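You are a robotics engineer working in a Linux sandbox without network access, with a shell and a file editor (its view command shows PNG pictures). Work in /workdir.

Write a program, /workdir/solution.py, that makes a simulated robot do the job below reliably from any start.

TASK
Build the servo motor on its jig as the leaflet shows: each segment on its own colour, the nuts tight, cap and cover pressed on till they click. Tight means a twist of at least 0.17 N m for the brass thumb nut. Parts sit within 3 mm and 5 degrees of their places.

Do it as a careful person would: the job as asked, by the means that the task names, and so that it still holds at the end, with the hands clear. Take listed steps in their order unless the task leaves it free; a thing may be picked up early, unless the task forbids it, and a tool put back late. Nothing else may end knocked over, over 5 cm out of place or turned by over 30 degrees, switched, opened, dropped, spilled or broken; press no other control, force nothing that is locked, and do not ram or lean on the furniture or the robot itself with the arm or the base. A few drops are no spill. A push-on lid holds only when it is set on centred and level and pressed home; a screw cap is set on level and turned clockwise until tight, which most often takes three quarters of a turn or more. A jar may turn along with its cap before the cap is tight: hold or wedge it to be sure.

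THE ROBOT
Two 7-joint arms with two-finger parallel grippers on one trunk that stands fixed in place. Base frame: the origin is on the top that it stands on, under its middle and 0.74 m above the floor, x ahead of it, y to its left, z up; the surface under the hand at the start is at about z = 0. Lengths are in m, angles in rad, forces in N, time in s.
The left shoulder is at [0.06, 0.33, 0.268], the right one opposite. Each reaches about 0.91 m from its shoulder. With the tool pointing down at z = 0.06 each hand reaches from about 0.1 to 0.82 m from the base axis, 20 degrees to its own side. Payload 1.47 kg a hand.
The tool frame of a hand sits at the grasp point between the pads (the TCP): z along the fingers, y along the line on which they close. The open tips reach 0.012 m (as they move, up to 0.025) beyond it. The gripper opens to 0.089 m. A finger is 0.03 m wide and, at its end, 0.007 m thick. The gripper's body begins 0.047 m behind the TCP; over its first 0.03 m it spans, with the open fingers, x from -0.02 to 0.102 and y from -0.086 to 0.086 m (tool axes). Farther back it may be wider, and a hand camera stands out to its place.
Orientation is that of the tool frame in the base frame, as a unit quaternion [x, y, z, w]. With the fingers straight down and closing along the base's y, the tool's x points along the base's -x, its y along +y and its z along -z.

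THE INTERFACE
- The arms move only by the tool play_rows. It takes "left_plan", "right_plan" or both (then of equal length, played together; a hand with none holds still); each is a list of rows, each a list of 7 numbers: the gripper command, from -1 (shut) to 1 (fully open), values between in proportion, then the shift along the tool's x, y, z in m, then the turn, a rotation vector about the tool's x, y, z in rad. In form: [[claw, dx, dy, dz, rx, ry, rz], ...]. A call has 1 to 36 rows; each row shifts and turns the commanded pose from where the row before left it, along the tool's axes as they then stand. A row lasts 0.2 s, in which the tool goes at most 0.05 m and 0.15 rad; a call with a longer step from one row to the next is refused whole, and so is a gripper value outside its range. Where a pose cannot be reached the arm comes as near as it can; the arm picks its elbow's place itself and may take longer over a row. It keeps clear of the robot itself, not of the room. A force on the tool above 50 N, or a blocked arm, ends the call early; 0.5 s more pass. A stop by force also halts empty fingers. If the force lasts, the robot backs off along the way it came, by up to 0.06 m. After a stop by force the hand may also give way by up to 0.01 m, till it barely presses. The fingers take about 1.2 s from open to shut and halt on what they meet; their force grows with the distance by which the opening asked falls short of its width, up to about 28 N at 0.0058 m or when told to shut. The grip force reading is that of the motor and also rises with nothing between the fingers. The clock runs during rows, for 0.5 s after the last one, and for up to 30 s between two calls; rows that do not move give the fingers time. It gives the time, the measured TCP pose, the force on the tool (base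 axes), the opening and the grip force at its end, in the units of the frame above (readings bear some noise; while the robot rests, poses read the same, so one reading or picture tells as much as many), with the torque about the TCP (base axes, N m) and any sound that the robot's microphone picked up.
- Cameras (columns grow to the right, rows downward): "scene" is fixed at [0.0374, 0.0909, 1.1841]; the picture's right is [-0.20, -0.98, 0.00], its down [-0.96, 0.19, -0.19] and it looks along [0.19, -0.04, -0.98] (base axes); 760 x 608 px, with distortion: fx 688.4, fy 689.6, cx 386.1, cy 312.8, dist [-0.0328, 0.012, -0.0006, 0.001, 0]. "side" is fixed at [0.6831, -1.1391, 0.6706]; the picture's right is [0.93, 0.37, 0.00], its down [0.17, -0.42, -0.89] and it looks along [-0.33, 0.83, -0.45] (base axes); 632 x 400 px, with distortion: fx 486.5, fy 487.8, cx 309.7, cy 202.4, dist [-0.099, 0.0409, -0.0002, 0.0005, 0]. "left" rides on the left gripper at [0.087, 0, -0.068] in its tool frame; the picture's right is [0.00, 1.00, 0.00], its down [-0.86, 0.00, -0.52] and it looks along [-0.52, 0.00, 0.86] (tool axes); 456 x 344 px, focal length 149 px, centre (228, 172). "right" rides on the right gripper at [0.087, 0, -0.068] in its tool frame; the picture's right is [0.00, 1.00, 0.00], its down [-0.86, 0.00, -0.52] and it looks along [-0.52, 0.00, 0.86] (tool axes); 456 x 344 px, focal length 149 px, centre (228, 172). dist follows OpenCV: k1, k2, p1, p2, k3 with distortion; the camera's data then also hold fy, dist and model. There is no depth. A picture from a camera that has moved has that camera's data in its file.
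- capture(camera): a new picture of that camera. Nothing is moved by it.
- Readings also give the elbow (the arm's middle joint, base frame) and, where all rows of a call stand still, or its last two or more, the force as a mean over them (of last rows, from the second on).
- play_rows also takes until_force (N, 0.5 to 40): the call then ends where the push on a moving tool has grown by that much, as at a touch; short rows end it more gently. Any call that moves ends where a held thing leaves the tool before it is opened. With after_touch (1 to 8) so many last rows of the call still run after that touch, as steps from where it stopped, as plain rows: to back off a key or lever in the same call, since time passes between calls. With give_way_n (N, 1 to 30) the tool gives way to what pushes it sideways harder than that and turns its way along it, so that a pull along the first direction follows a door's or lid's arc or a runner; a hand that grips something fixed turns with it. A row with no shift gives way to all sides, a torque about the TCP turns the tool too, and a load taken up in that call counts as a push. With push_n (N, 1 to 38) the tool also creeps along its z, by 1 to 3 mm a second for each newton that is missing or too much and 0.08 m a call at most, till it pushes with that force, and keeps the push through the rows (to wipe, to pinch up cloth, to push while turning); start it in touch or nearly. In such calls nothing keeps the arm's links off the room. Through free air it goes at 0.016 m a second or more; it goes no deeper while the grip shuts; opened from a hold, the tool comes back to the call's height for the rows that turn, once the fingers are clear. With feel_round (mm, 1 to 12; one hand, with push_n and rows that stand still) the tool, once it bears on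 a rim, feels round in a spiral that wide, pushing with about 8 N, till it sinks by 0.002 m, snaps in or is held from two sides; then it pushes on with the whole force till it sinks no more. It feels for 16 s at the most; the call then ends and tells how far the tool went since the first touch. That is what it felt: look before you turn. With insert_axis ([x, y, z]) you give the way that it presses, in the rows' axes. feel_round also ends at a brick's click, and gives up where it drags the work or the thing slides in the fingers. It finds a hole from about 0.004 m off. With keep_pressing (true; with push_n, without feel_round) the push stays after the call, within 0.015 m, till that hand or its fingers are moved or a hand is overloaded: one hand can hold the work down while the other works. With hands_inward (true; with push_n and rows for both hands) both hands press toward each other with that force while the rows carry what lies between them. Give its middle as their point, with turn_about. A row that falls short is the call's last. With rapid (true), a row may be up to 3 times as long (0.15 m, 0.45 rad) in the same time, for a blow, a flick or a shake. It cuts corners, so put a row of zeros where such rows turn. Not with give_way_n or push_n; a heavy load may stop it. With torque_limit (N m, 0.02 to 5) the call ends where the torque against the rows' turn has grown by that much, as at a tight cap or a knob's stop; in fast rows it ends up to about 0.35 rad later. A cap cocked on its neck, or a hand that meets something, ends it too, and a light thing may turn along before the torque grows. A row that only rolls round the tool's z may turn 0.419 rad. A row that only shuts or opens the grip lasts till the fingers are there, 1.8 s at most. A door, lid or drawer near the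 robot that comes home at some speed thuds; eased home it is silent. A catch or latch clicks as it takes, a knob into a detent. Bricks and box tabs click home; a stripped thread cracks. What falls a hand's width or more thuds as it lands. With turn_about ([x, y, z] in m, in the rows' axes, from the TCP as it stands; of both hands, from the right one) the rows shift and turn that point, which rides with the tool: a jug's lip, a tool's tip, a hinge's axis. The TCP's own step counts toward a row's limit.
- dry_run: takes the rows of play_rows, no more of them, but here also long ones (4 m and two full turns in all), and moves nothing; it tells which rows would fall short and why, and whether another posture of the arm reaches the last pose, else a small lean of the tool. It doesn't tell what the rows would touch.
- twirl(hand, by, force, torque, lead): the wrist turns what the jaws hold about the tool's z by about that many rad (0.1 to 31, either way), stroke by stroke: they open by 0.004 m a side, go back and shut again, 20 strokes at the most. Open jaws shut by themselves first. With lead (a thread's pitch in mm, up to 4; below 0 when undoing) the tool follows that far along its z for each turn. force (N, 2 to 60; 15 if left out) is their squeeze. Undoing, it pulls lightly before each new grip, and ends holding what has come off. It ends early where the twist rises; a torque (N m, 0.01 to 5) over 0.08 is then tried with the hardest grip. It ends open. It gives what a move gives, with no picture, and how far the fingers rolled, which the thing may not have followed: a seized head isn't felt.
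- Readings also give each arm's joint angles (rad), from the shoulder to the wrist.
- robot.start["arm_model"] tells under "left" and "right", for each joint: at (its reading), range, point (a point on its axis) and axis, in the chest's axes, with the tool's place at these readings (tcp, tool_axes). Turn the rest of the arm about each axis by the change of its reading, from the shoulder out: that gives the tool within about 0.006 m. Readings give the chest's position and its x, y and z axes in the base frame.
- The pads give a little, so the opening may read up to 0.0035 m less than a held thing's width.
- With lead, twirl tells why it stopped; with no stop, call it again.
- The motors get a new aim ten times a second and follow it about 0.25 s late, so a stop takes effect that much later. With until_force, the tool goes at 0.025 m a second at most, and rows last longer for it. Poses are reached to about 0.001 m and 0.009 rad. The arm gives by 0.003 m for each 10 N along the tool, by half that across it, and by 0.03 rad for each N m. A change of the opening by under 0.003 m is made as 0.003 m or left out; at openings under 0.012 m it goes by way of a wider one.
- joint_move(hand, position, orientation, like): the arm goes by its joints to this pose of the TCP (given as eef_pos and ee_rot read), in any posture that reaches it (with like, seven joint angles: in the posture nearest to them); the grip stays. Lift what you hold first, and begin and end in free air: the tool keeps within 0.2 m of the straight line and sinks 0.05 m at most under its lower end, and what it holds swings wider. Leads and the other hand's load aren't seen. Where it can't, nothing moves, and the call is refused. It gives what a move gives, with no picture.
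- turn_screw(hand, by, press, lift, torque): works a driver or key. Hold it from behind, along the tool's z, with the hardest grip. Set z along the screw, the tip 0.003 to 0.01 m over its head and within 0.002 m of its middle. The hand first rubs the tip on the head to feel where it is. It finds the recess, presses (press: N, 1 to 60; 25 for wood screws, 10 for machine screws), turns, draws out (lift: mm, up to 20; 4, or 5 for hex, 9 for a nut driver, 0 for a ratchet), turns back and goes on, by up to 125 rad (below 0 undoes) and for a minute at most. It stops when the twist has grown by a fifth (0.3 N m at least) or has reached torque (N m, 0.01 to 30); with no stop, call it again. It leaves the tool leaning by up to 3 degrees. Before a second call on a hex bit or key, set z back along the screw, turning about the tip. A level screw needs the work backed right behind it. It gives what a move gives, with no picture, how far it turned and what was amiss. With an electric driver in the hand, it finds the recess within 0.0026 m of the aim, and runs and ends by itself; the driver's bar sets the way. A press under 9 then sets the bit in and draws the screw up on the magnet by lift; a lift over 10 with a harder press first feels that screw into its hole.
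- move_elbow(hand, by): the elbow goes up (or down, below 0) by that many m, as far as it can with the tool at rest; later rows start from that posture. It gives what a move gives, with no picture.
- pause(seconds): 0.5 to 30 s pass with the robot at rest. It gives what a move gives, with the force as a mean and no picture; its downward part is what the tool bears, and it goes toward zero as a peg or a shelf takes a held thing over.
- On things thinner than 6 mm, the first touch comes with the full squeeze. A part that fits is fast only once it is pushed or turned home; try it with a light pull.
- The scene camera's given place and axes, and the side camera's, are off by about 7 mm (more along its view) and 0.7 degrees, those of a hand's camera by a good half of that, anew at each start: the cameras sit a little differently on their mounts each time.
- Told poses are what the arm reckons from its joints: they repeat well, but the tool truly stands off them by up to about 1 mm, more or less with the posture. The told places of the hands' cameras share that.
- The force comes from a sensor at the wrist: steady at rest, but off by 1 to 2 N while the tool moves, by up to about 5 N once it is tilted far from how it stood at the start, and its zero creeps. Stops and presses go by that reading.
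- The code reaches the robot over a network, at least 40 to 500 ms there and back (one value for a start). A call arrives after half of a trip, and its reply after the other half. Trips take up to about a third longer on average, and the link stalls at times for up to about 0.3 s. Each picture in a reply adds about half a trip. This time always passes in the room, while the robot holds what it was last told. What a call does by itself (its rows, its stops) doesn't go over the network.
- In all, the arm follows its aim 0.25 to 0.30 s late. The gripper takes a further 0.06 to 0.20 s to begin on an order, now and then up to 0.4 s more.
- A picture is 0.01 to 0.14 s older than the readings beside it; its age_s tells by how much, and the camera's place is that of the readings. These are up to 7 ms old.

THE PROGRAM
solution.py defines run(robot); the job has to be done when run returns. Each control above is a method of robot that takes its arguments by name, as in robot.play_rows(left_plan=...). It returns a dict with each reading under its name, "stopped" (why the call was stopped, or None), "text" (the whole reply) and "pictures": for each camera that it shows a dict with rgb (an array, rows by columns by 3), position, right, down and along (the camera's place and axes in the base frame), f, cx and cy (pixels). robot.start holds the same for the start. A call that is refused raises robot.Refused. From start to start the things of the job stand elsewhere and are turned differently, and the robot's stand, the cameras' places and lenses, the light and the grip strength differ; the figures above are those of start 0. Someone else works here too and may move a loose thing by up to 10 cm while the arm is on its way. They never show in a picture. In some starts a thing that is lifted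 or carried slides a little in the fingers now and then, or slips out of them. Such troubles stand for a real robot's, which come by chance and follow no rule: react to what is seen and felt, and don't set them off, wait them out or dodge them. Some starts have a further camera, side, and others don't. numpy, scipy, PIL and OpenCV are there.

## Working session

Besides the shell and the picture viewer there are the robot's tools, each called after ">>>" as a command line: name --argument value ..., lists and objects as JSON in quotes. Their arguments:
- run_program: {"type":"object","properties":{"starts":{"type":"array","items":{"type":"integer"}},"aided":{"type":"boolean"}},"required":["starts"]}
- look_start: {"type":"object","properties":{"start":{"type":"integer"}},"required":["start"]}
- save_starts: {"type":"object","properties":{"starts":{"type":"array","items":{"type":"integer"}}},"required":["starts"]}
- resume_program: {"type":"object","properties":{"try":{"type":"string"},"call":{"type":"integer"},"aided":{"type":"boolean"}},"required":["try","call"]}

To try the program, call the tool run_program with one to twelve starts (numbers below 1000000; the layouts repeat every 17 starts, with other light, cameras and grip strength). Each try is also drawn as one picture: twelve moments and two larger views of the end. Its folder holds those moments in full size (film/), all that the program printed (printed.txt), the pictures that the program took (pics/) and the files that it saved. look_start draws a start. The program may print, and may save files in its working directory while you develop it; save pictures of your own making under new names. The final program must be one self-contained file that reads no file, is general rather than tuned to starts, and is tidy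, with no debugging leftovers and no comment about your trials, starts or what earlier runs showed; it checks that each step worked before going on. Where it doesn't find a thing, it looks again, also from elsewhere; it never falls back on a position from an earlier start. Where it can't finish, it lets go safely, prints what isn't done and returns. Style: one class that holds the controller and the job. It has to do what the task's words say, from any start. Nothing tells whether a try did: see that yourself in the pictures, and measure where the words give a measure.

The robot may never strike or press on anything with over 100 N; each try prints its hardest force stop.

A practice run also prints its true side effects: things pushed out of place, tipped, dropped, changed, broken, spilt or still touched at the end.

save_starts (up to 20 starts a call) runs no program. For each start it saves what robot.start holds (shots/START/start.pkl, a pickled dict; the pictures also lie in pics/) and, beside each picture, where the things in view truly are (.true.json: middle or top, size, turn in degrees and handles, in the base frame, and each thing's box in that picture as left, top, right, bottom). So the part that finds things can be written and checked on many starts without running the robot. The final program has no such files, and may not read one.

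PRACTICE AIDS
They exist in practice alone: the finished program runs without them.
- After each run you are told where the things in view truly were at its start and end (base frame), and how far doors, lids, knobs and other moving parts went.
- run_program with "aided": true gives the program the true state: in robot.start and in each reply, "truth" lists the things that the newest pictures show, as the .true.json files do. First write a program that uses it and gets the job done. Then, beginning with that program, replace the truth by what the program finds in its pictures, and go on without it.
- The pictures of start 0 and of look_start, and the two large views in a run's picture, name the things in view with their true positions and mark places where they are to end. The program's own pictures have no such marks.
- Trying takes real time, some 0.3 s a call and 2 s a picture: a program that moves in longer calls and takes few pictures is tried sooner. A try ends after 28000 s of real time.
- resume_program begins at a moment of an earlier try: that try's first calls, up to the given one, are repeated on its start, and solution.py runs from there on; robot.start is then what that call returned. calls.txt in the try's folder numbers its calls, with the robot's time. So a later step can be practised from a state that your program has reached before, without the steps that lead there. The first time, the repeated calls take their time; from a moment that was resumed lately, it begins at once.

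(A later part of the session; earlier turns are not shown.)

```bash
cd /workdir; cat src/a_head.py src/b_vision.py
```

```text
"""Builds the servo motor on its jig, working from the two hand cameras and the wrist force sensors."""
import itertools
from types import SimpleNamespace as Record

import cv2
import numpy as np
from scipy.ndimage import maximum_filter
from scipy.optimize import least_squares
from scipy.sparse import csr_matrix
from scipy.sparse.csgraph import dijkstra
from scipy.spatial.transform import Rotation

MM = 0.001
DEG = np.pi / 180


# ---------------------------------------------------------------- geometry

def ramp(x, zero, one):
    return np.clip((x - zero) / (one - zero), 0, 1)


def wrap(angle):
    return (angle + np.pi) % (2 * np.pi) - np.pi


def heading(angle):
    return np.array([np.cos(angle), np.sin(angle)])


def heading3(angle):
    return np.r_[heading(angle), 0]


def norm(vector):
    return float(np.linalg.norm(vector))


def circle(radius, z, count=24, centre=(0, 0)):
    """Points of a level circle given in mm, as rows of x, y, z (m) and the outward normal."""
    normal = heading(np.arange(count) * 2 * np.pi / count).T
    return np.c_[(radius * normal + centre) * MM, np.full(count, z * MM), normal]


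def polygon(corners, z, step):
    """The same for an anticlockwise polygon, with a point about every `step` mm."""
    corners, rows = np.array(corners, float), []
    for a, b in zip(corners, np.roll(corners, -1, 0)):
        count = max(1, round(norm(b - a) / step))
        along = (b - a) / norm(b - a)
        for share in (np.arange(count) + 1) / (count + 1):
            rows.append([*(a + share * (b - a)) * MM, z * MM, along[1], -along[0]])
    return np.array(rows)


def box(x0, x1, y0, y1, z, step):
    return polygon([(x0, y0), (x1, y0), (x1, y1), (x0, y1)], z, step)


def placed(points, poses):
    """Model points as they stand at one pose (x, y, yaw) or at each of an array of poses."""
    x, y, yaw = np.moveaxis(np.asarray(poses, float), -1, 0)[..., None]
    c, s = np.cos(yaw), np.sin(yaw)
    px, py, pz, nx, ny = points.T
    return np.stack([x + c * px - s * py, y + s * px + c * py, pz + 0 * x, c * nx - s * ny, s * nx + c * ny], -1)


def around(points, angles):
    return np.vstack([placed(points, (0, 0, angle)) for angle in angles])


# ---------------------------------------------------------------- the things

RODS = np.array([0, 120, 240]) * DEG
POCKETS = (30 + 60 * np.arange(6)) * DEG
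COLOURS = ('red', 'yellow', 'green')
SEGMENT_CAP = [(-9, -11), (0.6, -17), (4.2, -8.5), (5, 0), (4.2, 8.5), (0.6, 17), (-9, 11)]
SEGMENT_CORE = [(-9, -11.5), (3.5, -20), (7.7, -10.5), (9, 0), (7.7, 10.5), (3.5, 20), (-9, 11.5)]


def shape(outline, marks, blocks, count=1, period=0, rims=None):
    """A thing's outline, its coloured marks and the blocks (x, y, half sizes, corner radius, top; mm) it fills.

    It looks the same after a turn by its period, and after any turn where that is 0.
    """
    blocks = np.array(blocks, float) * MM
    return Record(outline=outline, marks=marks, blocks=blocks, count=count, period=period, top=blocks[:, 5].max(),
                  rims=outline if rims is None else rims, radius=float(np.hypot(*outline[:, :2].T).max()))


def face(z, *radii):
    return np.vstack([circle(radius, z, 12) for radius in radii])


def disc(radius, height, colour, marked, count=1):
    return shape(circle(radius, height), [(colour, face(height, *marked))], [(0, 0, 0, 0, radius, height)], count,
                 rims=circle(radius, height, 48))


def segment(colour):
    return shape(polygon(SEGMENT_CORE, 46, 5), [(colour, polygon(np.array(SEGMENT_CAP) * (0.5, 0.7) - (1, 0), 51, 4))],
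                 [(0, 0, 5, 16, 4, 51)], count=2, period=2 * np.pi, rims=polygon(SEGMENT_CAP, 51, 2))


SHAPES = {
    'bearing': disc(15.5, 10, 'steel', (8, 11, 14), count=2),
    **{colour + ' segment': segment(colour) for colour in COLOURS},
    'ring': disc(40, 10, 'orange', (27, 31, 35)),
    'rotor': shape(circle(21, 45), [('dark', face(45, 13, 17)), ('solid', np.vstack([circle(0, z, 1) for z in range(69, 140, 10)]))],
                   [(0, 0, 0, 0, 21, 47), (0, 0, 0, 0, 7, 95), (0, 0, 0, 0, 4, 139)], rims=circle(21, 45, 48)),
    'housing': disc(46, 68, 'blue', (43, 44)),
    'shield': shape(np.vstack([around(circle(46, 12, 48)[3:14], RODS), around(circle(8, 12, 12, (54, 0))[[0, 1, 2, 3, 9, 10, 11]], RODS)]),
                    [('light', face(13, 28, 40)), ('light', around(circle(5, 12, 6, (53, 0)), RODS))],
                    [(0, 0, 0, 0, 46, 13), (0, 0, 0, 0, 20, 27)] + [(*54 * heading(rod), 0, 0, 9, 13) for rod in RODS], period=2 * np.pi / 3),
    'nut': disc(12, 14, 'brass', (6, 9), count=3),
    'seal': disc(13, 10, 'brown', (9, 10.5)),
    'spacer': disc(9, 10, 'dark', (3, 6)),
    'pulley': disc(17.4, 22, 'light', (8, 11, 14)),
    'cover': shape(box(-17, 17, -20, 20, 14, 4), [('dark', np.vstack([box(-11, 11, -14, 14, 14, 7), face(14, 4)]))],
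                   [(0, 0, 17, 20, 0, 14)], period=np.pi),
    'cap': disc(7.8, 14, 'red', (2, 4)),
    'stand': shape(circle(26, 14), [('light', face(22, 12, 18))], [(0, 0, 0, 0, 29, 26)]),
}
JIG = shape(box(-88, 72, -85, 85, 12, 14),
            [('dark', np.vstack([box(-60, 50, -76, 76, 12, 20), box(40, 64, -60, 60, 12, 30)])),
             ('light', np.vstack([circle(43, 30), circle(19, 33, 12)])),
             ('light', box(-82, -52.5, -17.7, 17.7, 36, 8)),
             ('vivid', around(np.vstack([circle(2, 12, 3, (54, 0)), circle(2, 28, 3, (31, 0))]), POCKETS))],
            [(-8, 0, 80, 85, 0, 12), (0, 0, 0, 0, 46, 30), (-67, -5, 16, 24, 0, 34)]
            + [(x, y, 0, 0, 6, 19) for x in (-76.4, 60.3) for y in (-73.4, 73.4)]
            + [(*54 * heading(rod), 0, 0, 4, 117) for rod in RODS], period=2 * np.pi)
JIG_TABS = around(box(49, 59, -7.2, 7.2, 12, 3.5), POCKETS)
JIG_RIMS = np.vstack([box(-88, 72, -85, 85, 12, 11), box(-83.2, -51.3, -18.9, 18.9, 36, 6), circle(46, 28, 48)]
                     + [circle(5.8, 13, 10, (x, y)) for x in (-76.4, 60.3) for y in (-73.4, 73.4)])


# ---------------------------------------------------------------- pictures

CELL = 3 * MM
CORNER = np.array([-0.3, -1.11])
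CELLS = (420, 740)
TALLEST = 0.3
GRID = CORNER + CELL * np.moveaxis(np.indices(CELLS), 0, -1)
LEVELS = np.arange(1, 16) * TALLEST / 15
MAT = np.array([75, 120, 92], 'f4')


def make_view(picture, mount):
    """A picture in colours that are measured against the mat round about, with its camera."""
    rgb = picture['rgb'].astype('f4')
    r, g, b = rgb.transpose(2, 0, 1)
    greenish = (g > 1.15 * r) & (g > 1.04 * b) & (g > 35)
    usual = np.median(rgb[greenish], 0) if greenish.sum() > 500 else MAT
    ratio = cv2.GaussianBlur(rgb, (0, 0), 0.8) / usual
    level = ratio.mean(2)
    mat = (np.ptp(ratio, axis=2) < 0.13 * level) & (level > 0.45) & (level < 1.7)
    mat = cv2.erode(mat.astype('f4'), np.ones((3, 3)))[..., None]
    local = (cv2.GaussianBlur(mat * rgb, (0, 0), 9) + 0.03 * usual) / (cv2.GaussianBlur(mat, (0, 0), 9)[..., None] + 0.03)
    rows, columns = np.indices(level.shape)
    axes = np.array([picture['right'], picture['down'], picture['along']], float)
    rays = np.dstack([columns - picture['cx'], rows - picture['cy'], np.full(level.shape, picture['f'])]) @ axes
    steepness = np.clip(-rays[..., 2] / np.linalg.norm(rays, axis=2), 0, 1)
    clear_of_fingers = rows < 1.13 * picture['cy'] + 60 * ramp(abs(columns - picture['cx']), 100, 190)
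    return Record(rgb=rgb / local.astype('f4') * MAT, raw=rgb / usual * MAT, mount=mount, axes=axes,
                  position=np.array(picture['position']), f=picture['f'], centre=np.array([picture['cx'], picture['cy']]),
                  weight=(steepness ** 4 * clear_of_fingers).astype('f4'))


def likeness(rgb, name):
    """From 0 to 1: how much each of these colours is like the named one."""
    r, g, b = np.moveaxis(rgb, -1, 0)
    total = r + g + b + 30
    u, v, level = (r - g) / total, (b - (r + g) / 2) / total, (r + g + b) / MAT.sum()
    tint = np.hypot(u + 0.157 * level / (level + 0.105), v + 0.017)
    if name == 'mat':
        return ramp(tint, 0.13, 0.04) * ramp(level, 0.4, 0.8) * ramp(level, 1.7, 1.25)
    if name == 'solid':
        return 1 - likeness(rgb, 'mat')
    grey = ramp(np.hypot(u + 0.02, v), 0.14, 0.08)
    if name == 'steel':
        return grey * np.maximum(ramp(tint, 0.03, 0.08), ramp(level, 0.7, 0.4))
    if name == 'light':
        return grey * ramp(level, 0.95, 1.4)
    if name == 'dark':
        return ramp(level, 0.95, 0.6) * ramp(np.hypot(u + 0.05, v), 0.18, 0.1) * ramp(tint + 0.25 * (1 - level), 0.06, 0.15)
    if name == 'blue':
        return ramp(v, 0.06, 0.2)
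    if name == 'green':
        return ramp(u, -0.19, -0.3) * ramp(level, 0.3, 0.55)
    if name == 'vivid':
        return np.max([likeness(rgb, colour) for colour in COLOURS], 0)
    hue, strength = np.arctan2(-v, u + 0.05) / DEG, np.hypot(u + 0.05, v)
    low, high, least = {'red': (10, 38, 0.3), 'brown': (10, 45, 0.17), 'orange': (38, 58, 0.28),
                        'brass': (56, 100, 0.17), 'yellow': (58, 95, 0.24)}[name]
    return ramp(hue, low - 8, low) * ramp(hue, high + 8, high) * ramp(strength, 0.5 * least, least)


def camera_matrix(view, mount=None):
    """The 3 by 4 projection of a view, set right by what is known of the camera's mount."""
    mount = view.mount if mount is None else mount
    lens = np.array([[view.f, 0, view.centre[0]], [0, view.f, view.centre[1]], [0, 0, 1]])
    return lens @ Rotation.from_rotvec(mount[3:]).as_matrix() @ np.c_[view.axes, -view.axes @ view.position - mount[:3]]


def project(view, points, mount=None):
    matrix = camera_matrix(view, mount)
    image = points[..., :3] @ matrix[:, :3].T + matrix[:, 3]
    return image[..., :2] / np.maximum(image[..., 2:], 1e-3)


def sample(image, pixels, method=cv2.INTER_LINEAR):
    grid = np.clip(pixels, -99, 9999).reshape(-1, pixels.shape[-2], 2).astype('f4')
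    return cv2.remap(image, grid, None, method).reshape(pixels.shape[:-1] + image.shape[2:])


def from_above(view, image, z):
    """An image of this view laid on the map of the bench, as if all of it lay at the height z."""
    plane = np.array([[0, CELL, CORNER[0]], [CELL, 0, CORNER[1]], [0, 0, z], [0, 0, 1]])
    return cv2.warpPerspective(image, camera_matrix(view) @ plane, CELLS[::-1], flags=cv2.INTER_LINEAR | cv2.WARP_INVERSE_MAP)


def cell_of(xy):
    return np.clip(np.round((xy[..., :2] - CORNER) / CELL).astype(int), 0, np.array(CELLS) - 1)


def mosaic(views, colour, z):
    total, weights = 0, 1e-3
    for view in views:
        weight = view.weight / view.position[2] ** 2
        total = total + from_above(view, likeness(view.rgb, colour) * weight, z)
        weights = weights + from_above(view, weight, z)
    return (total / (weights + 0.05)).astype('f4')


def ring_mean(image, inner, outer):
    reach = int(outer / CELL) + 1
    distance = CELL * np.hypot(*np.mgrid[-reach:reach + 1, -reach:reach + 1])
    kernel = ramp(distance, inner - CELL, inner) * ramp(distance, outer + CELL, outer)
    return np.maximum(cv2.filter2D(image, -1, (kernel / kernel.sum()).astype('f4')), 0)


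def silhouette(view, points):
    """Outline points as the camera sees them against the bench: those that face it lie at the foot."""
    facing = ((view.position[:2] - points[..., :2]) * points[..., 3:]).sum(-1) > 0
    points = points.copy()
    points[..., 2] *= ~facing
    return points


def match(views, model, poses):
    """From 0 to 1 for each pose: how well the views show this thing standing there."""
    scores, weights = [], []
    outline = placed(model.outline, poses)
    for view in views:
        middle = np.r_[poses[:, :2].mean(0), 0]
        distance = norm(view.position - middle)
        weight = sample(view.weight, project(view, outline[len(poses) // 2])).mean() / distance ** 2
        if weight < 0.05:
            continue
        edge = silhouette(view, outline)
        step = np.dstack([edge[..., 3:], 0 * edge[..., :1]]) * max(2 * MM, 1.4 * distance / view.f)
        mat = likeness(view.rgb, 'mat')
        contrast = sample(mat, project(view, edge[..., :3] + step)) - sample(mat, project(view, edge[..., :3] - step))
        colours = [sample(likeness(view.rgb, colour), project(view, placed(points, poses))).mean(-1) for colour, points in model.marks]
        scores.append(np.clip(contrast, 0, 1).mean(-1) * np.prod(colours, 0) ** (1 / len(colours)))
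        weights.append(weight)
    if not scores:
        return np.zeros(len(poses))
    scores = np.array(scores)
    weights = np.array(weights)[:, None] * (0.25 + scores)
    return (weights * scores).sum(0) / weights.sum(0)


def settle(views, model, xy):
    """The best matching pose near a place, and its score."""
    yaws = np.arange(0, model.period, min(15 * DEG, 10 * MM / model.radius)) if model.period else np.zeros(1)
    pose, step = np.r_[xy, 0], max(2 * MM, model.radius / 20)
    for _ in range(3):
        shifts = step * np.arange(-2, 3)
        poses = pose + np.array(list(itertools.product(shifts, shifts, yaws)))
        scores = match(views, model, poses)
        pose, step = poses[scores.argmax()], step / 2
        yaws = step / model.radius * np.arange(-2, 3) * 2 if model.period else yaws
    return pose, float(scores.max())


def sightings(views, model, allowed, most=8):
    """Likely places of a thing within the allowed cells, as (score, pose), the best first."""
    colour, points = model.marks[0]
    radii = np.hypot(*points[:, :2].T)
    inner = radii.min() if radii.min() > 20 * MM else 0
    outer = model.radius + 4 * MM
    coloured = mosaic(views, colour, points[0, 2]) * allowed.astype('f4')
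    promise = (ring_mean(coloured, inner, radii.max()) - 0.7 * ring_mean(coloured, outer, outer + 5 * MM))
    promise = promise * ring_mean(mosaic(views, 'mat', 0), outer, outer + 12 * MM) ** 0.7 * allowed
    peaks = np.argwhere((promise == maximum_filter(promise, 7)) & (promise > 0.02))
    peaks = peaks[np.argsort(-promise[tuple(peaks.T)])[:most]]
    found = [settle(views, model, CORNER + CELL * peak)[::-1] for peak in peaks]
    return sorted(found, key=lambda sighting: -sighting[0])


def recognise(views, wanted, allowed, least=0.2):
    """Things of the wanted kinds ({kind: how many}) that the views show; each spot goes to its best match."""
    seen = [(score, kind, pose) for kind, count in wanted.items()
            for score, pose in sightings(views, SHAPES[kind], allowed, 4 + 2 * count) if score > least]
    things = []
    for score, kind, pose in sorted(seen, key=lambda sighting: -sighting[0]):
        taken = any(norm(pose[:2] - other.pose[:2]) < 0.6 * (SHAPES[kind].radius + SHAPES[other.kind].radius) + 5 * MM for other in things)
        if not taken and sum(other.kind == kind for other in things) < wanted[kind]:
            things.append(Record(kind=kind, pose=pose, foot=0, lost=False, dropped=False, seen_by=None))
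    return things


def carve(views):
    """For each cell the lowest height at which some view sees through to the mat."""
    heights = np.full(CELLS, TALLEST, 'f4')
    mats = [cv2.erode((likeness(view.rgb, 'mat') > 0.4) * np.sign(view.weight), np.ones((3, 3))) for view in views]
    for z in np.arange(TALLEST, -MM, -10 * MM):
        for view, mat in zip(views, mats):
            if view.position[2] > z + 30 * MM:
                heights[from_above(view, mat, z) > 0.5] = max(z, 0)
    return heights


def edges_in(view, points, mount, reach):
    """For outline points: whether an edge shows within `reach` pixels, where it is, and its normal."""
    normals = np.c_[points[:, 3:], np.zeros(len(points))] * 0.1 * MM
    pixels = project(view, points, mount)
    along = project(view, points[:, :3] + np.cross([0, 0, 1], normals), mount) - pixels
    across = along[:, ::-1] * (1, -1) / (np.linalg.norm(along, axis=1, keepdims=True) + 1e-12)
    across *= np.sign(((project(view, points[:, :3] + normals, mount) - pixels) * across).sum(1, keepdims=True))
    steps = np.arange(-reach - 1, reach + 2.1, 0.25)
    line = sample(view.raw, pixels[:, None] + steps[:, None] * across[:, None], cv2.INTER_CUBIC)
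    change = np.linalg.norm(line - line[:, -3:].mean(1, keepdims=True), axis=2)
    slope, steps = (change[:, :-6] - change[:, 6:]), steps[3:-3]
    outermost = slope / (1 + (change[:, 6:] / 25) ** 2)
    best = (outermost * np.exp(-0.5 * (steps / reach) ** 2)).argmax(1)
    near = slope * (abs(steps - steps[best, None] + 0.25) < 1.3)
    near = np.clip(near - 0.6 * near.max(1, keepdims=True), 1e-6, None)
    offset = (near * steps).sum(1) / near.sum(1)
    seen = (slope.max(1) > 12) & (abs(offset) < reach) & (sample(view.weight, pixels[None])[0] > 0.02)
    return seen, pixels + offset[:, None] * across, across


def fit_edges(views, rims, pose, spread, reaches, flats=np.zeros((0, 5)), swell=0):
    """Fits a thing's pose (3 numbers) and the camera's mount (6) to its edges, each within its spread.

    Rims are top edges of walls and count only where the wall is hidden; all edges may lie out or in by about
    `swell` pixels. Returns the nine numbers, that offset, and the share of the edge points that agree with them.
    """
    model = np.vstack([rims, flats])
    start = np.r_[pose, views[0].mount, 0]
    spread = np.r_[spread, np.zeros(9 - len(spread)), swell]
    free = spread > 0

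    def state(change):
        numbers = start.copy()
        numbers[free] += change * spread[free]
        return numbers

    def misfit(change):
        numbers = state(change)
        points = placed(model, numbers[:3])
        return np.concatenate([((project(view, points[seen], numbers[3:9]) - pixels) * across).sum(1) + numbers[9]
                               for view, seen, pixels, across in found] + [0.5 * change])

    change = np.zeros(free.sum())
    for reach in reaches:
        numbers, found, expected = state(change), [], 0
        points = placed(model, numbers[:3])
        for view in views:
            seen, pixels, across = edges_in(view, points, numbers[3:9], reach)
            towards = view.position - points[:, :3]
            shown = ((towards[:, :2] * points[:, 3:]).sum(1) < 0.08 * towards[:, 2]) | (np.arange(len(model)) >= len(rims))
            expected += (shown & (sample(view.weight, pixels[None])[0] > 0.02)).sum()
            seen &= shown
            found.append((view, seen, pixels[seen], across[seen]))
        change = least_squares(misfit, change, loss='cauchy', f_scale=max(0.4, reach / 4), max_nfev=10).x
    return state(change), float((abs(misfit(change)[:-len(change)]) < 0.8).sum() / max(expected, 1))
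```

```bash
cd /workdir; cat src/c_hand.py src/d_robot.py
```

```text
# ---------------------------------------------------------------- the hand and its grips

SIDES = {'left': 1, 'right': -1}
WIDE = 88.8 * MM
FINGER = (7, 8, 14, 20, 29, 46), (0, 10, 13, 30, 45, 60)
CAMERA = np.array([87, 0, -68]) * MM
WRIST_LENGTH, WRIST_OFFSET = 0.2468, 0.076
UPPER_ARM, FOREARM = (0.0525, 0.293), (0.0775, 0.3425)
UP = np.array([0, 0, 1.0])
MOST_ROWS = 36
POSTS = 3
CARRY_GAP = 11 * MM
TOUCHED, LOOSENED = 'as was asked', 'left the tool'
ANY_YAW = np.arange(24) * 15 * DEG
SURVEY = ((0.3, 1.3), (0.5, 1.05), (0.3, 0.45), (0.55, 0.4), (0.55, -0.2), (0.3, -0.35), (0.55, -0.75), (0.28, -1.15))


def others(parts, part):
    return [other for other in parts if other is not part]


def turn(vector):
    return cv2.Rodrigues(np.asarray(vector, float))[0]


def turn_between(first, second):
    """The rotation vector, in the first frame's axes, that takes it to the second."""
    return Rotation.from_matrix(first.T @ second).as_rotvec()


def pointing_down(yaw, tilt=0):
    """Tool axes with the camera looking towards `yaw`; a tilt leans the hand's body away from the camera."""
    return turn(UP * yaw) @ np.diag([-1.0, 1, -1]) @ turn([0, tilt, 0])


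def yaw_of(axes):
    return np.arctan2(-axes[0, 1], axes[1, 1])


def tip_depth(width):
    """How far the fingertips reach beyond the TCP at this opening."""
    return np.sqrt(0.055 ** 2 - (0.035465 - (WIDE - width) / 2) ** 2) - 0.030


def patch(x0, x1, half_y, z0, z1):
    """Points on a strip of the hand's underside (mm, tool axes) that slopes from z0 at x0 to z1 at x1."""
    along = np.linspace((x0, z0), (x1, z1), int(abs(x1 - x0) / 7) + 2)
    return np.array([(x, y, z) for x, z in along for y in np.linspace(-half_y, half_y, int(half_y / 3.5) + 2)]) * MM


BODY = np.vstack([patch(-22, 22, 50, -47, -47), patch(-32, -32, 50, -90, -90), patch(32, 32, 50, -90, -90),
                  patch(73, 102, 15, -52, -52), patch(30, 73, 6, -105, -66), patch(-56, -30, 16, -79, -79),
                  circle(56, -150, 24)[:, :3], circle(110, -195, 24)[:, :3]])


def hand_points(width):
    """Points on the underside of the fingers and of the palm, camera, plug and wrist, in tool axes."""
    fingers = [(x * MM, side * (width / 2 + out * MM), tip_depth(width) - MM * np.interp(out, *FINGER))
               for out in np.arange(0, 47, 3.5) for x in range(-15, 16, 5) for side in (-1, 1) if out < 25 or abs(x) <= 10]
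    return np.vstack([fingers, BODY])


def grip(width, tips, yaw=0, tilt=0, at=(0, 0), shift=0, cost=0):
    """A way to hold a part (mm): where the TCP is and how the tool stands, in the part's own frame."""
    axes = pointing_down(yaw, tilt)
    middle = np.r_[at + shift * heading(yaw), max(tips, 1.5 + 15 * abs(np.sin(tilt)))] * MM
    return Record(width=width * MM, axes=axes, position=middle - axes[:, 2] * tip_depth(width * MM),
                  cost=cost + 5 * abs(tilt) + 0.15 * abs(shift))


def grips_across(width, tips, yaws=(0,), tilts=(0, -0.2, 0.2, -0.35), shifts=(0, 5, -5, 10, -10), at=(0, 0)):
    return [grip(width, tips, yaw, tilt, at, shift) for yaw in yaws for tilt in tilts for shift in shifts if not (tilt and shift)]


def segment_grips(before, after, rod_side):
    """Grips on a segment that keep the inner finger off the neighbours that already stand beside its pocket."""
    yaws = (np.pi / 2, -np.pi / 2)
    if not (before and after):
        return [grip(18, 31, yaw, tilt, (0, 4.5 * (before - after))) for yaw in yaws for tilt in (0,)]
    lean = 26 * DEG
    return [grip(14, 44.2 + 15 * np.sin(lean), yaw, -rod_side * np.sign(yaw) * lean, (-2, rod_side * (15 * np.cos(lean) - 5.5)), cost=-2)
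            for yaw in yaws]


def bench_grips(kind):
    """All the ways to hold a part that is only being moved about the bench."""
    tilts, both_ways = (0, -0.2, 0.2, -0.35, 0.35, -0.5), np.array([-90, 90]) * DEG
    if kind.endswith('segment'):
        return grips_across(18, 31, both_ways, tilts, (0, 5, -5)) + grips_across(14, 44.5, both_ways, (0,), (0, 5, -5), (-2, 0))
    if kind == 'cover':
        return grips_across(40, 4, (0, np.pi), tilts) + grips_across(34, 4, both_ways, tilts)
    if kind == 'housing':
        return grips_across(7, 56, (0,), tilts, (0,), (0, 43.3)) + grips_across(7, 56, (0,), tilts, (0,), (0, -43.3))
    if kind == 'shield':
        return grips_across(38.7, 17, ANY_YAW[:8], tilts[:4], (0,))
    return grips_across(12, 78, (0,), tilts, (0,)) if kind == 'rotor' else grips_across(2 * SHAPES[kind].radius / MM, 3, (0,), tilts)


def hold_pose(hold, pose, foot=0):
    """The tool's position and axes for a grip on a part at this pose (x, y, yaw) with its foot at this height."""
    about = turn(UP * pose[2])
    return np.r_[pose[:2], foot] + about @ hold.position, about @ hold.axes


def blocks_at(model, pose, foot=0):
    """A thing's blocks where it stands, as rows of x, y, half sizes, corner radius, top and yaw."""
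    blocks = model.blocks
    return np.c_[pose[:2] + blocks[:, :2] @ turn(UP * pose[2])[:2, :2].T, blocks[:, 2:5], blocks[:, 5] + foot, np.full(len(blocks), pose[2])]


def gaps_beside(blocks, points):
    """The level distance from each point to each block."""
    x, y, half_x, half_y, radius, _, yaw = blocks.T
    dx, dy = points[..., :1] - x, points[..., 1:2] - y
    along, across = abs(dx * np.cos(yaw) + dy * np.sin(yaw)) - half_x, abs(dy * np.cos(yaw) - dx * np.sin(yaw)) - half_y
    return np.hypot(np.maximum(along, 0), np.maximum(across, 0)) + np.minimum(np.maximum(along, across), 0) - radius


def cheapest_path(costs, start, goal):
    """The cells from start to goal through a grid of costs over x, y and yaw, the last of which goes round."""
    index, links = np.arange(costs.size).reshape(costs.shape), []
    for move in itertools.product((0, 1), (-1, 0, 1), (-1, 0, 1)):
        if move > (0, 0, 0):
            inner = np.s_[move[0]:, max(move[1], 0):costs.shape[1] + min(move[1], 0)]
            ends = index[inner].ravel(), np.roll(index, move, (0, 1, 2))[inner].ravel()
            links.append((norm(move) * (costs.flat[ends[0]] + costs.flat[ends[1]]), *ends))
    weights, *ends = np.hstack(links)
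    graph = csr_matrix((weights, np.array(ends, int)), (costs.size, costs.size))
    onward = dijkstra(graph, directed=False, indices=index[tuple(goal)], return_predecessors=True)[1]
    path = [index[tuple(start)]]
    while onward[path[-1]] >= 0:
        path.append(onward[path[-1]])
    return np.transpose(np.unravel_index(path, costs.shape))


def step(kind, grips, touches, foot, entry, at=(0, 0), yaws=ANY_YAW, release=None, clicks=False):
    """One part's way onto the jig (mm, jig frame).

    Its foot may first meet the jig at `entry` and ends at `foot`; where the hand cannot take it that far, it is let go
    at `release`. `touches` are the ways to set the fingertips on its top once it is there.
    """
    return Record(kind=kind, grips=grips, touches=touches, foot=foot * MM, entry=entry * MM, at=np.array(at) * MM, yaws=yaws,
                  release=(release or foot) * MM, clicks=clicks)


def near_rods(*degrees):
    return (RODS[:, None] + np.array(degrees) * DEG).ravel()


FIRST_BEARING = step('bearing', grips_across(32, 5, shifts=(0, 4, -4)), [grip(0, 10)], 28, 34, yaws=near_rods(165, 180, 195), release=30)
UP_TO_NUTS = [
    step('ring', grips_across(80, 2, shifts=(0,)), [grip(52, 10)], 75, 79, yaws=near_rods(0, 60)),
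    step('rotor', grips_across(12, 78, shifts=(0,)), [grip(0, 139)], 29, 85),
    step('housing', grips_across(7, 58, (0, np.pi), (0,), (0,), (0, 43.3)), [grip(0, 68, yaw, at=(0, 43.3)) for yaw in (np.pi / 2, -np.pi / 2)],
         28, 85, yaws=near_rods(-50, -30, -10), release=56),
    step('bearing', grips_across(32, 2), [grip(19, 10)], 92, 168, release=98),
    step('shield', grips_across(38.7, 17, ANY_YAW[:8], shifts=(0,)), grips_across(28, 27, ANY_YAW[:8], (0,), (0,)), 92, 168, yaws=RODS),
    *(step('nut', grips_across(24, 5.5, shifts=(0, 4, -4)), [grip(0, 14)], 106.5, 117, 54 * heading(rod),
           rod + np.array([0, 20, -20, 180, 200, 160]) * DEG, release=111.5) for rod in RODS),
]
AFTER_NUTS = [
    step('seal', grips_across(26, 4), [grip(16, 10)], 114, 168, release=120.5),
    step('spacer', grips_across(18, 3), [grip(12, 10)], 126, 168),
    step('pulley', grips_across(34.8, 8), [grip(19, 22)], 136, 168),
    step('cover', [grip(40, 5, tilt=-0.2), grip(40, 5, shift=-10)], [grip(0, 14, shift=-11)], 33.6, 36, (-67.3, 0), (0,), clicks=True),
    step('cap', grips_across(15.6, 5), [grip(0, 14)], 160, 168, clicks=True),
]
PROBES = np.array([(0, 1.2), (0, -1.2), (1, 0), (-1, 0), (0.8, 1.6), (-0.8, -1.6), (-0.8, 1.6), (0.8, -1.6), (0, 0)]) * MM
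TRIES = 8


class ServoBuilder:
    """Finds the jig and the parts, and builds the motor step by step."""

    def __init__(self, robot):
        self.robot = robot
        self.now = robot.start
        chest = np.array(robot.start['chest position'])
        self.arms = {}
        for hand in SIDES:
            model = {name: np.array(value, float) for name, value in robot.start['arm_model'][hand].items()}
            self.arms[hand] = Record(at=model['at'], limits=model['range'], points=model['point'] + chest, axes=model['axis'],
                                     tcp=model['tcp'] + chest, tool=model['tool_axes'].T, shoulder=model['point'][1] + chest)
        self.aims = {hand: self.pose(hand) for hand in SIDES}
        self.opening = {hand: WIDE for hand in SIDES}
        self.mounts = {hand: np.zeros(6) for hand in SIDES}
        self.jig = {}
        self.colours = []
        self.loose = []
        self.built = []
        self.held = None
        self.active = None
        self.room = None

    # ------------------------------------------------------------ readings and plain moves

    def pose(self, hand):
        return np.array(self.now[hand + '_eef_pos']), Rotation.from_quat(self.now[hand + '_ee_rot']).as_matrix()

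    def height(self, hand):
        return self.now[hand + '_eef_pos'][2]

    def width(self, hand):
        return self.now[hand + '_grip_width']

    def note(self, hand, reply, aim=None):
        """Takes in the reply to a move towards an aim; gives why it stopped, and raises if the part in the hand is gone."""
        self.now = reply
        stopped = reply['stopped'] or ''
        if aim is None or stopped and TOUCHED not in stopped:
            aim = self.pose(hand)
        elif stopped:
            start, way = self.aims[hand][0], aim[0] - self.aims[hand][0]
            aim = start + way * ((self.pose(hand)[0] - start) @ way) / (way @ way), aim[1]
        self.aims[hand] = aim
        if LOOSENED in stopped:
            self.now = self.robot.pause(seconds=1.5)
        if self.held and self.width(hand) < max(self.opening[hand] + 0.4 * MM, self.held.grip.width - 5 * MM):
            held, self.held = self.held, None
            position, axes = self.pose(hand)
            held.part.pose = np.r_[(position - axes @ held.grip.axes.T @ held.grip.position)[:2], 0]
            held.part.lost, held.part.dropped, held.part.foot = True, True, None
            self.loose.append(held.part)
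            raise RuntimeError(f'the {held.part.kind} slipped out of the fingers')
        return stopped

    def follow(self, hand, poses, **options):
        """Takes the tool through poses, one to a row; each row makes up for the rounding of the last."""
        claw, (position, axes), rows = float(np.clip(2 * self.opening[hand] / WIDE - 1, -1, 1)), self.aims[hand], []
        for point, frame in poses:
            row = np.round(np.r_[(point - position) @ axes, turn_between(axes, frame)], 4)
            rows.append([claw, *row.tolist()])
            position, axes = position + axes @ row[:3], axes @ turn(row[3:])
        reply = self.robot.play_rows(**{hand + '_plan': rows}, **options)
        return self.note(hand, reply, None if 'push_n' in options or 'out of reach' in reply['text'] else (position, axes))

    def glide(self, hand, position, axes=None, pace=30 * MM, **options):
        """A straight move at so much a row; gives why it stopped, if it did."""
        goal = self.aims[hand][1] if axes is None else axes
        for _ in range(8):
            here, stand = self.aims[hand]
            roll = turn_between(stand, goal)
            count = int(max(1, np.ceil(norm(position - here) / pace), np.ceil(norm(roll) / 0.12)))
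            shares = np.arange(1, min(count, MOST_ROWS) + 1) / count
            stopped = self.follow(hand, [(here + share * (position - here), stand @ turn(share * roll)) for share in shares], **options)
            if LOOSENED not in stopped and (stopped or count <= MOST_ROWS):
                break
        return stopped

    def set_opening(self, hand, width):
        self.opening[hand] = min(width, WIDE)
        self.glide(hand, *self.aims[hand])
        return self.width(hand)

    def move(self, hand, position, axes=None):
        """A straight move through free air; tells whether the arm reached its end."""
        stopped = self.glide(hand, position, axes)
        if stopped:
            raise RuntimeError(f'the {hand} arm was stopped: {stopped}')
        return norm(self.pose(hand)[0] - position) < 4 * MM

    def lower(self, hand, z, force=4, pace=2 * MM):
        """Straight down to this height; tells whether it met something on the way."""
        here = self.aims[hand][0]
        return z < here[2] - 0.2 * MM and bool(self.glide(hand, np.r_[here[:2], z], pace=pace, until_force=force))

    # ------------------------------------------------------------ the arms' reach

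    def forward(self, hand, joints):
        """The tool's position and axes at these joint angles, and how they change with each."""
        arm, about, shift, axes, points = self.arms[hand], np.eye(3), np.zeros(3), [], []
        for axis, point, change in zip(arm.axes, arm.points, joints - arm.at):
            axes.append(about @ axis)
            points.append(about @ point + shift)
            about = about @ turn(axis * change)
            shift = points[-1] - about @ point
        position = about @ arm.tcp + shift
        return position, about @ arm.tool, np.vstack([np.cross(axes, position - points).T, np.transpose(axes)])

    def solve(self, hand, position, axes, joints):
        """Joint angles for a pose, near the given ones."""
        for _ in range(25):
            here, stand, slopes = self.forward(hand, joints)
            error = np.r_[position - here, stand @ turn_between(stand, axes)]
            if norm(error) < 2e-4:
                break
            change = slopes.T @ np.linalg.solve(slopes @ slopes.T + 1e-4 * np.eye(6), error)
            joints = np.clip(joints + change / max(1, norm(change) / 0.4), *self.arms[hand].limits.T)
        return joints

    def wrist(self, hand, position, axes):
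        """The wrist's bearing, level distance and height as seen from the shoulder, for one position or an array of them."""
        x, y, z = np.moveaxis(position - WRIST_LENGTH * axes[:, 2] - self.arms[hand].shoulder, -1, 0)
        return np.arctan2(y, x), np.hypot(x, y), z

    def upright_posture(self, hand, position, axes):
        """Joint angles with the elbow straight above the line from the shoulder to the wrist."""
        bearing, out, up = self.wrist(hand, position, axes)
        upper, fore, span = norm(UPPER_ARM), norm(FOREARM), np.hypot(out - WRIST_OFFSET, up)
        lift = np.arccos(np.clip((upper ** 2 + span ** 2 - fore ** 2) / (2 * upper * span), -1, 1))
        bend = np.arccos(np.clip((upper ** 2 + fore ** 2 - span ** 2) / (2 * upper * fore), -1, 1))
        shoulder = np.arctan2(out - WRIST_OFFSET, up) - lift - np.arctan2(*UPPER_ARM)
        elbow = np.pi - bend + np.arctan2(*UPPER_ARM) + np.arctan2(*FOREARM)
        roll = -wrap(yaw_of(axes) - bearing - np.pi)
        guess = np.array([-SIDES[hand] * bearing, shoulder, 0, elbow, 0, np.pi - shoulder - elbow, -SIDES[hand] * roll])
        return self.solve(hand, position, axes, np.clip(guess, *self.arms[hand].limits.T))

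    def strain(self, hand, position, axes, lift=50 * MM):
        """How awkward a pose is for the arm, with room to lift from it; infinite where it is out of reach."""
        bearing, out, up = self.wrist(hand, position, axes)
        far, near = np.hypot(out - WRIST_OFFSET, up + lift), np.hypot(out, up)
        roll = abs(wrap(yaw_of(axes) - bearing - np.pi))
        own = self.arms[hand].shoulder[:2]

        def distance(shoulder, point=np.zeros(3)):
            return np.linalg.norm((position + axes @ point)[..., :2] - shoulder, axis=-1)

        inner = np.minimum(distance(own), distance(own, CAMERA) - 0.03)
        across = np.min([distance(own * (1, -1), point) + slack for point, slack in ((0 * UP, 0), (-WRIST_LENGTH * UP, 0), (CAMERA, 0.045))], 0)
        beyond = (far > 0.64) | (near < 0.19) | (roll > 2.85) | (inner < 0.095) | (abs(bearing) > 2.3) | (across < 0.2)
        limits = ramp(far, 0.56, 0.64), ramp(near, 0.25, 0.19), ramp(across, 0.27, 0.2), ramp(inner, 0.115, 0.085)
        return np.where(beyond, np.inf, 3 * np.sum(np.square(limits), 0) + 0.1 * roll + 1.5 * ramp(roll, 2.4, 2.85))[()]

    def within_reach(self, hand, position, axes, z):
        """The point at this height over a position, moved in or out as far as the upright posture needs."""
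        point = np.r_[position[:2], z]
        bearing, out, up = self.wrist(hand, point, axes)
        nearest, farthest = (WRIST_OFFSET + np.sqrt(max(span ** 2 - up ** 2, 0.09 ** 2)) for span in (0.15, 0.638))
        return point + heading3(bearing) * (np.clip(out, nearest, farthest) - out)

    # ------------------------------------------------------------ room to move

    def obstacles(self, without=None, motor=True):
        """The blocks of the robot's mast, bases and feet, the jig, the loose things and what is built so far."""
        blocks = [[(0, 0, 0, 0, 0.04, 1, 0)], [(*arm.shoulder[:2], 0, 0, 0.05, 0.15, 0) for arm in self.arms.values()],
                  [(0, 0, 0, 0, 0.055, 0.03, 0)], [(*arm.shoulder[:2], 0, 0, 0.068, 0.02, 0) for arm in self.arms.values()]]
        blocks += [blocks_at(JIG, pose) for pose in list(self.jig.values())[:motor]]
        blocks += [blocks_at(SHAPES[part.kind], part.pose, part.foot) for part in self.loose + self.built * motor
                   if part is not without and not part.lost]
        return np.vstack(blocks)

    def gap(self, points, blocks):
        """The least distance from the points to the blocks, and that to the fixed things of the room."""
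        blocks = blocks[gaps_beside(blocks, points.mean(0)) < 0.25]
        to_blocks = np.maximum(gaps_beside(blocks, points), points[:, 2:] - blocks[:, 5]).min(initial=1)
        return to_blocks, np.maximum(self.room[tuple(cell_of(points).T)], points[:, 2:] - LEVELS).min()

    def body(self, hand):
        """Points of the hand as it is now, and of what it holds, in tool axes."""
        points = hand_points(self.width(hand))
        if self.held:
            hold, outline = self.held.grip, SHAPES[self.held.part.kind].outline[:, :3]
            foot = np.vstack([outline * (share, share, 0) for share in (1, 0.7, 0.35)])
            points = np.vstack([points, (foot - hold.position) @ hold.axes])
        return points

    def awkwardness(self, hand, position, axes, width, blocks):
        """The cost of a tool pose by its reach and the room round it; infinite where it cannot be taken."""
        cost = self.strain(hand, position, axes)
        if cost == np.inf:
            return cost
        to_blocks, to_room = self.gap(position + hand_points(width) @ axes.T, blocks)
        if to_blocks < -6 * MM:
            return np.inf
        return cost + 2.5 * ramp(to_blocks, 10 * MM, 0) ** 2 + 60 * ramp(to_blocks, 1.5 * MM, -6 * MM) + 12 * ramp(to_room, 25 * MM, 0) ** 2

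    def hover(self, hand, position, axes, margin=18 * MM):
        """The lowest point straight above a position at which the hand is clear of everything."""
        points, blocks = position + self.body(hand) @ axes.T, self.obstacles()[POSTS:]
        for lift in np.arange(0, 0.2, 8 * MM):
            if min(self.gap(points + UP * lift, blocks)[0], points[:, 2].min() + lift) > margin:
                break
        return position + UP * lift

    def rise(self, hand, z=None):
        """Straight up, gently at first: to this height or into free air, as far as the arm reaches there."""
        here, axes = self.aims[hand]
        z = self.hover(hand, here, axes)[2] if z is None else z
        if z > here[2] + MM:
            self.glide(hand, np.r_[here[:2], min(z, here[2] + 7 * MM)], pace=3.5 * MM)
        if z > here[2] + 8 * MM:
            self.glide(hand, np.r_[here[:2], z], pace=20 * MM)

    def travel(self, hand, position, axes):
        """From free air to free air, as low as the things on the way allow; ends as near as the arm's reach allows."""
        if self.active not in (None, hand):
            self.park(self.active)
        self.active = hand
        (here, stand), points, blocks = self.pose(hand), self.body(hand), self.obstacles()

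        def least_gap(poses):
            return min(min(self.gap(point + points @ frame.T, blocks)) for point, frame, *_ in poses)

        needed, routes = min(30 * MM, least_gap([(here, stand), (position, axes)]) - 3 * MM), []
        for z in np.arange(max(here[2], position[2]), 0.47, 25 * MM):
            first, last = self.within_reach(hand, here, stand, z), self.within_reach(hand, position, axes, z)
            begin = self.solve(hand, first, stand, np.array(self.now[hand + '_joint angles']))
            end = self.upright_posture(hand, last, axes)
            poses = [self.forward(hand, joints) for joints in np.linspace(begin, end, 8 + int(10 * norm(end - begin)))]
            poses += [(point, stand) for point in np.linspace(here, first, 5)] + [(point, axes) for point in np.linspace(last, position, 5)]
            routes.append((least_gap(poses), -z, first, last, begin, end))
            if routes[-1][0] >= needed:
                break
        _, _, first, last, begin, end = max(routes, key=lambda route: route[:2])
        if norm(first - here) > 4 * MM:
            self.move(hand, first)
        for joints in np.linspace(begin, end, int(abs(end[0] - begin[0]) / 1.2) + 2)[1:-1]:
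            self.swing(hand, *self.forward(hand, joints)[:2], joints)
        self.swing(hand, last, axes, end)
        if norm(last - position) > 0.5 * MM:
            self.move(hand, position, axes)

    def swing(self, hand, position, axes, joints):
        reply = self.robot.joint_move(hand=hand, position=position.tolist(), like=joints.tolist(),
                                      orientation=Rotation.from_matrix(axes).as_quat().tolist())
        stopped = self.note(hand, reply, (position, axes))
        if stopped and LOOSENED not in stopped:
            raise RuntimeError(f'the {hand} arm was stopped: {stopped}')

    def route(self, hand, position, axes):
        """Poses, a row apart, that take the held part to above a pose: low over the mat, round the other things, up beside the jig."""
        (here, stand), blocks, points = self.aims[hand], self.obstacles(), self.body(hand) @ axes.T
        gaps = gaps_beside(blocks, GRID[::2, ::2])
        tops = (gaps < 13 * MM) * blocks[:, 5]
        everything = np.maximum(tops.max(2), ((self.room[::2, ::2] < 25 * MM) * LEVELS).max(2))
        to_climb = np.maximum(tops[..., POSTS:].max(2), ((self.room[::2, ::2] < 4 * MM) * np.minimum(LEVELS, 0.12)).max(2))

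        def clear_height(places, angle, ground=everything):
            turned = points @ turn(UP * angle).T
            cells = cell_of(places[..., None, :2] + turned[:, :2]) // 2
            return (ground[cells[..., 0], cells[..., 1]] - turned[:, 2]).max(-1) + CARRY_GAP

        def on_jig(places):
            return gaps_beside(blocks_at(JIG, self.jig[hand])[:1], places)[..., 0] < 30 * MM

        ends = np.array([np.r_[here[:2], wrap(yaw_of(stand) - yaw_of(axes))], np.r_[position[:2], 0]])
        first, last = cell_of(np.array([ends.min(0) - 0.16, ends.max(0) + 0.16])) // 4 * 4
        places = GRID[first[0]:last[0] + 1:4, first[1]:last[1] + 1:4]
        crowding = ramp(gaps.min(2)[tuple(np.moveaxis(cell_of(places) // 2, -1, 0))], 80 * MM, 20 * MM)
        heights = np.dstack([np.maximum(clear_height(places, angle), on_jig(places) * max(here[2], position[2])) for angle in ANY_YAW])
        strains = np.dstack([self.strain(hand, np.dstack([places, heights[..., k]]), turn(UP * angle) @ axes, 0) for k, angle in enumerate(ANY_YAW)])
        costs = 1 + crowding[..., None] + (heights - heights.min()) / (12 * MM) + np.minimum(strains, 500)
        steps = np.array([4 * CELL, 4 * CELL, ANY_YAW[1]])
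        nodes = np.round((ends - np.r_[places[0, 0], 0]) / steps).astype(int) % costs.shape
        path = cheapest_path(costs, *nodes) * steps + np.r_[places[0, 0], 0]
        path = np.vstack([ends[0], path, ends[1]])
        path[::-1, 2] = np.unwrap(path[::-1, 2])
        for _ in range(4):
            path[1:-1] = (path[:-2] + 2 * path[1:-1] + path[2:]) / 4
        z = maximum_filter(np.array([clear_height(place, place[2], to_climb) for place in path]), 5, mode='nearest')
        z[-1] = max(z[-1], position[2])
        z = np.maximum(z, on_jig(path) * z[on_jig(path)].max(initial=0))
        path = np.vstack([np.r_[ends[0, :2], path[0, 2], here[2]], np.c_[path, z]])
        rows = np.r_[0, np.linalg.norm(np.diff(path, axis=0) / (22 * MM, 22 * MM, 0.13, 35 * MM), axis=1).cumsum()]
        marks = np.linspace(0, rows[-1], int(rows[-1]) + 2)[1:]
        path = np.transpose([np.interp(marks, rows, column) for column in path.T])
        return [(np.array([x, y, z]), turn(UP * angle) @ axes) for x, y, angle, z in path]

    def carry(self, position, axes):
        """Takes the held part to the free air above a pose."""
        hand = self.held.hand
        self.rise(hand)
        for _ in range(4):
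            poses = self.route(hand, position, axes)
            for begin in range(0, len(poses), MOST_ROWS):
                stopped = self.follow(hand, poses[begin:begin + MOST_ROWS])
                if stopped and LOOSENED not in stopped:
                    raise RuntimeError(f'the {hand} arm was stopped: {stopped}')
                if norm(self.aims[hand][0] - poses[begin:begin + MOST_ROWS][-1][0]) > 3 * MM:
                    break
            if norm(self.aims[hand][0][:2] - position[:2]) < 10 * MM:
                self.move(hand, np.r_[position[:2], self.aims[hand][0][2]], axes)
                return
        raise RuntimeError(f'the {hand} arm cannot carry the {self.held.part.kind} there')

    def polar_pose(self, hand, radius, bearing, z):
        """A pose by its distance and outward bearing from the shoulder, with the camera looking back."""
        bearing *= SIDES[hand]
        return np.r_[self.arms[hand].shoulder[:2] + radius * heading(bearing), z], pointing_down(bearing + np.pi)

    def park(self, hand):
        self.active = None
        self.travel(hand, *self.polar_pose(hand, 0.47, 1.1, 0.36))
        self.active = None
```

```bash
cd /workdir; cat src/e_look.py
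```

```text
    # ------------------------------------------------------------ looking

    def look(self, hand):
        return make_view(self.robot.capture(camera=hand)['pictures'][hand], self.mounts[hand])

    def map_room(self, heights):
        """Keeps, for each height level, how far each cell is from anything fixed that reaches it."""
        heights = cv2.morphologyEx(cv2.morphologyEx(heights, cv2.MORPH_OPEN, np.ones((3, 3))), cv2.MORPH_CLOSE, np.ones((7, 7)))
        self.room = np.dstack([CELL * cv2.distanceTransform((heights < level - 15 * MM).astype('u1'), cv2.DIST_L2, 3) for level in LEVELS])

    def survey(self):
        """Pictures of the whole bench from above everything that stands on it."""
        views = []
        for hand in SIDES:
            for radius, bearing in SURVEY:
                self.travel(hand, *self.polar_pose(hand, radius, bearing, 0.34))
                views.append(self.look(hand))
        return views

    def views_round(self, hand, xy, stations, back=35 * MM):
        """Pictures of a place with the camera so far back from it; a station is a turn away from the easiest yaw, and a height."""
        views, bearing = [], self.wrist(hand, np.r_[xy, 0], pointing_down(0))[0]
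        for away, z in stations:
            axes = pointing_down(bearing + np.pi + away)
            position = self.within_reach(hand, np.r_[xy, z] + axes[:, 0] * (back - CAMERA[0]), axes, z)
            while position[2] < 0.34 and min(self.gap(position + self.body(hand) @ axes.T, self.obstacles())) < 20 * MM:
                position = self.within_reach(hand, position, axes, position[2] + 20 * MM)
            if self.strain(hand, position, axes, -10 * MM) < np.inf:
                self.travel(hand, position, axes)
                views.append(self.look(hand))
        return views

    def calibrate(self, hand, guess):
        """Finds the camera's mount and the jig's pose, as this arm reckons it, from close pictures of the jig."""
        views = self.views_round(hand, guess[:2], ((0, 0.27), (-0.7, 0.18), (-2.1, 0.18), (0.7, 0.18), (2.1, 0.18)))
        numbers, agreement = fit_edges(views, JIG_RIMS, guess, [5 * MM, 5 * MM, 2 * DEG] + [4 * MM] * 3 + [0.007] * 3,
                                       (8, 6, 4, 3, 2, 2), JIG_TABS)
        if agreement < 0.45 or norm(numbers[3:6]) > 25 * MM:
            raise RuntimeError(f'the {hand} camera did not make out the jig')
        self.jig[hand], self.mounts[hand][:] = numbers[:3], numbers[3:9]
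        return views

    def read_colours(self, views):
        """The colour of each pocket: the two of each colour that suit the pictures best."""
        spots = np.vstack([circle(3, 28, 6, (31, 0)), circle(2.5, 12, 4, (55, 0))])
        spots = placed(around(spots, POCKETS), next(iter(self.jig.values()))).reshape(len(POCKETS), -1, 5)
        votes = {colour: sum(sample(likeness(view.raw, colour), project(view, spots)).mean(1) for view in views) for colour in COLOURS}
        return max(set(itertools.permutations(COLOURS * 2)), key=lambda order: sum(votes[colour][k] for k, colour in enumerate(order)))

    def off_fixtures(self):
        """The cells in which a loose part can stand."""
        fixed = np.vstack([blocks_at(JIG, next(iter(self.jig.values())))[:1], self.obstacles()[:2 * POSTS]])
        return gaps_beside(fixed, GRID).min(2) > 3 * MM

    def get_bearings(self):
        """Finds the jig, its colours, the parts and the fixed things round them."""
        self.map_room(np.zeros(CELLS, 'f4'))
        for hand in SIDES:
            self.move(hand, np.r_[self.pose(hand)[0][:2], 0.36])
        self.park('right')
        views = self.survey()
        found = sightings(views, JIG, np.ones(CELLS), most=4)
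        if not found or found[0][0] < 0.07:
            raise RuntimeError('the jig is not to be seen')
        self.map_room(carve(views))
        close = [view for hand in ('right', 'left') for view in self.calibrate(hand, found[0][1])]
        self.colours = self.read_colours(close)
        self.loose = recognise(views + close, {kind: model.count for kind, model in SHAPES.items()}, self.off_fixtures())
        heights = carve(views + close)
        for block in self.obstacles()[2 * POSTS:]:
            heights[gaps_beside(block[None], GRID)[..., 0] < 20 * MM] = 0
        self.map_room(heights)

    def take_stock(self, views, region):
        """Brings the list of loose parts up to date within a region of the bench."""
        inside = [part for part in self.loose if part.lost or region[tuple(cell_of(part.pose))]]
        wanted = {kind: model.count - sum(part.kind == kind and not any(part is other for other in inside) for part in self.loose + self.built)
                  for kind, model in SHAPES.items()}
        for seen in recognise(views, {kind: count for kind, count in wanted.items() if count}, region & self.off_fixtures(), least=0.25):
            known = [part for part in inside if part.kind == seen.kind]
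            if known:
                old = min(known, key=lambda part: norm(part.pose[:2] - seen.pose[:2]))
                inside, self.loose = ([part for part in parts if part is not old] for parts in (inside, self.loose))
            self.loose.append(seen)

    def candidates(self, kind):
        """The loose parts of a kind; looks for them again, near their last place and then everywhere, if none is known."""
        def known():
            return [part for part in self.loose if part.kind == kind and not part.lost]

        for part in [part for part in self.loose if part.lost]:
            hand = min(SIDES, key=lambda hand: abs(norm(part.pose[:2] - self.arms[hand].shoulder[:2]) - 0.4))
            views = self.views_round(hand, part.pose[:2], ((0, 0.3), (-1.8, 0.24), (1.8, 0.24)))
            self.take_stock(views, np.linalg.norm(GRID - part.pose[:2], axis=2) < 0.22)
        if not known():
            self.take_stock(self.survey(), np.ones(CELLS, bool))
        if not known():
            raise RuntimeError(f'the {kind} is not to be seen')
        return known()

    def station_over(self, hand, part, yaw):
        """A pose with the camera close above a part, or as nearly as the arm can, and the tool near this yaw."""
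        top, blocks, wishes, stations = SHAPES[part.kind].top, self.obstacles(), [], []
        for away, share, tilt in itertools.product((0, 0.8, -0.8, 1.6, -1.6, 2.4, -2.4), (1, 0.5, 0, -0.5), (0, -0.25, 0.25, -0.45)):
            axes = pointing_down(yaw + away, tilt)
            position = np.r_[part.pose[:2] - share * (axes @ CAMERA)[:2], top + 55 * MM]
            wishes.append((0.3 * abs(away) + 3 * (1 - share) + 4 * abs(tilt) + self.strain(hand, position, axes, 20 * MM) / 2, position, axes))
        for cost, position, axes in sorted(wishes, key=lambda wish: wish[0]):
            if stations and cost > min(station[0] for station in stations) - 15 * 55 * MM:
                break
            position = self.hover(hand, position, axes)
            to_room = self.gap(position + self.body(hand) @ axes.T, blocks)[1]
            stations.append((cost + 15 * (position[2] - top) + 10 * ramp(to_room, 25 * MM, 0) + self.strain(hand, position, axes, 0) / 2, position, axes))
        return min(stations, key=lambda station: station[0])[1:]

    def inspect(self, hand, part, yaw):
        """Looks at a part closely and gives it its exact pose."""
        model = SHAPES[part.kind]
        self.travel(hand, *self.station_over(hand, part, yaw))
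        view = self.look(hand)
        pose, score = settle([view], model, part.pose[:2])
        turns = (0, np.pi) if model.period > np.pi else (0,)
        fits = [fit_edges([view], model.rims, pose + (0, 0, flip), (3 * MM, 3 * MM, 10 * DEG * bool(model.period)), (4, 3, 2, 1.5), swell=0.5) for flip in turns]
        numbers, agreement = max(fits, key=lambda fit: fit[1])
        if score < 0.2 or agreement < 0.25:
            part.lost = True
            raise RuntimeError(f'the {part.kind} is no longer where it was seen')
        part.pose = numbers[:3]
```

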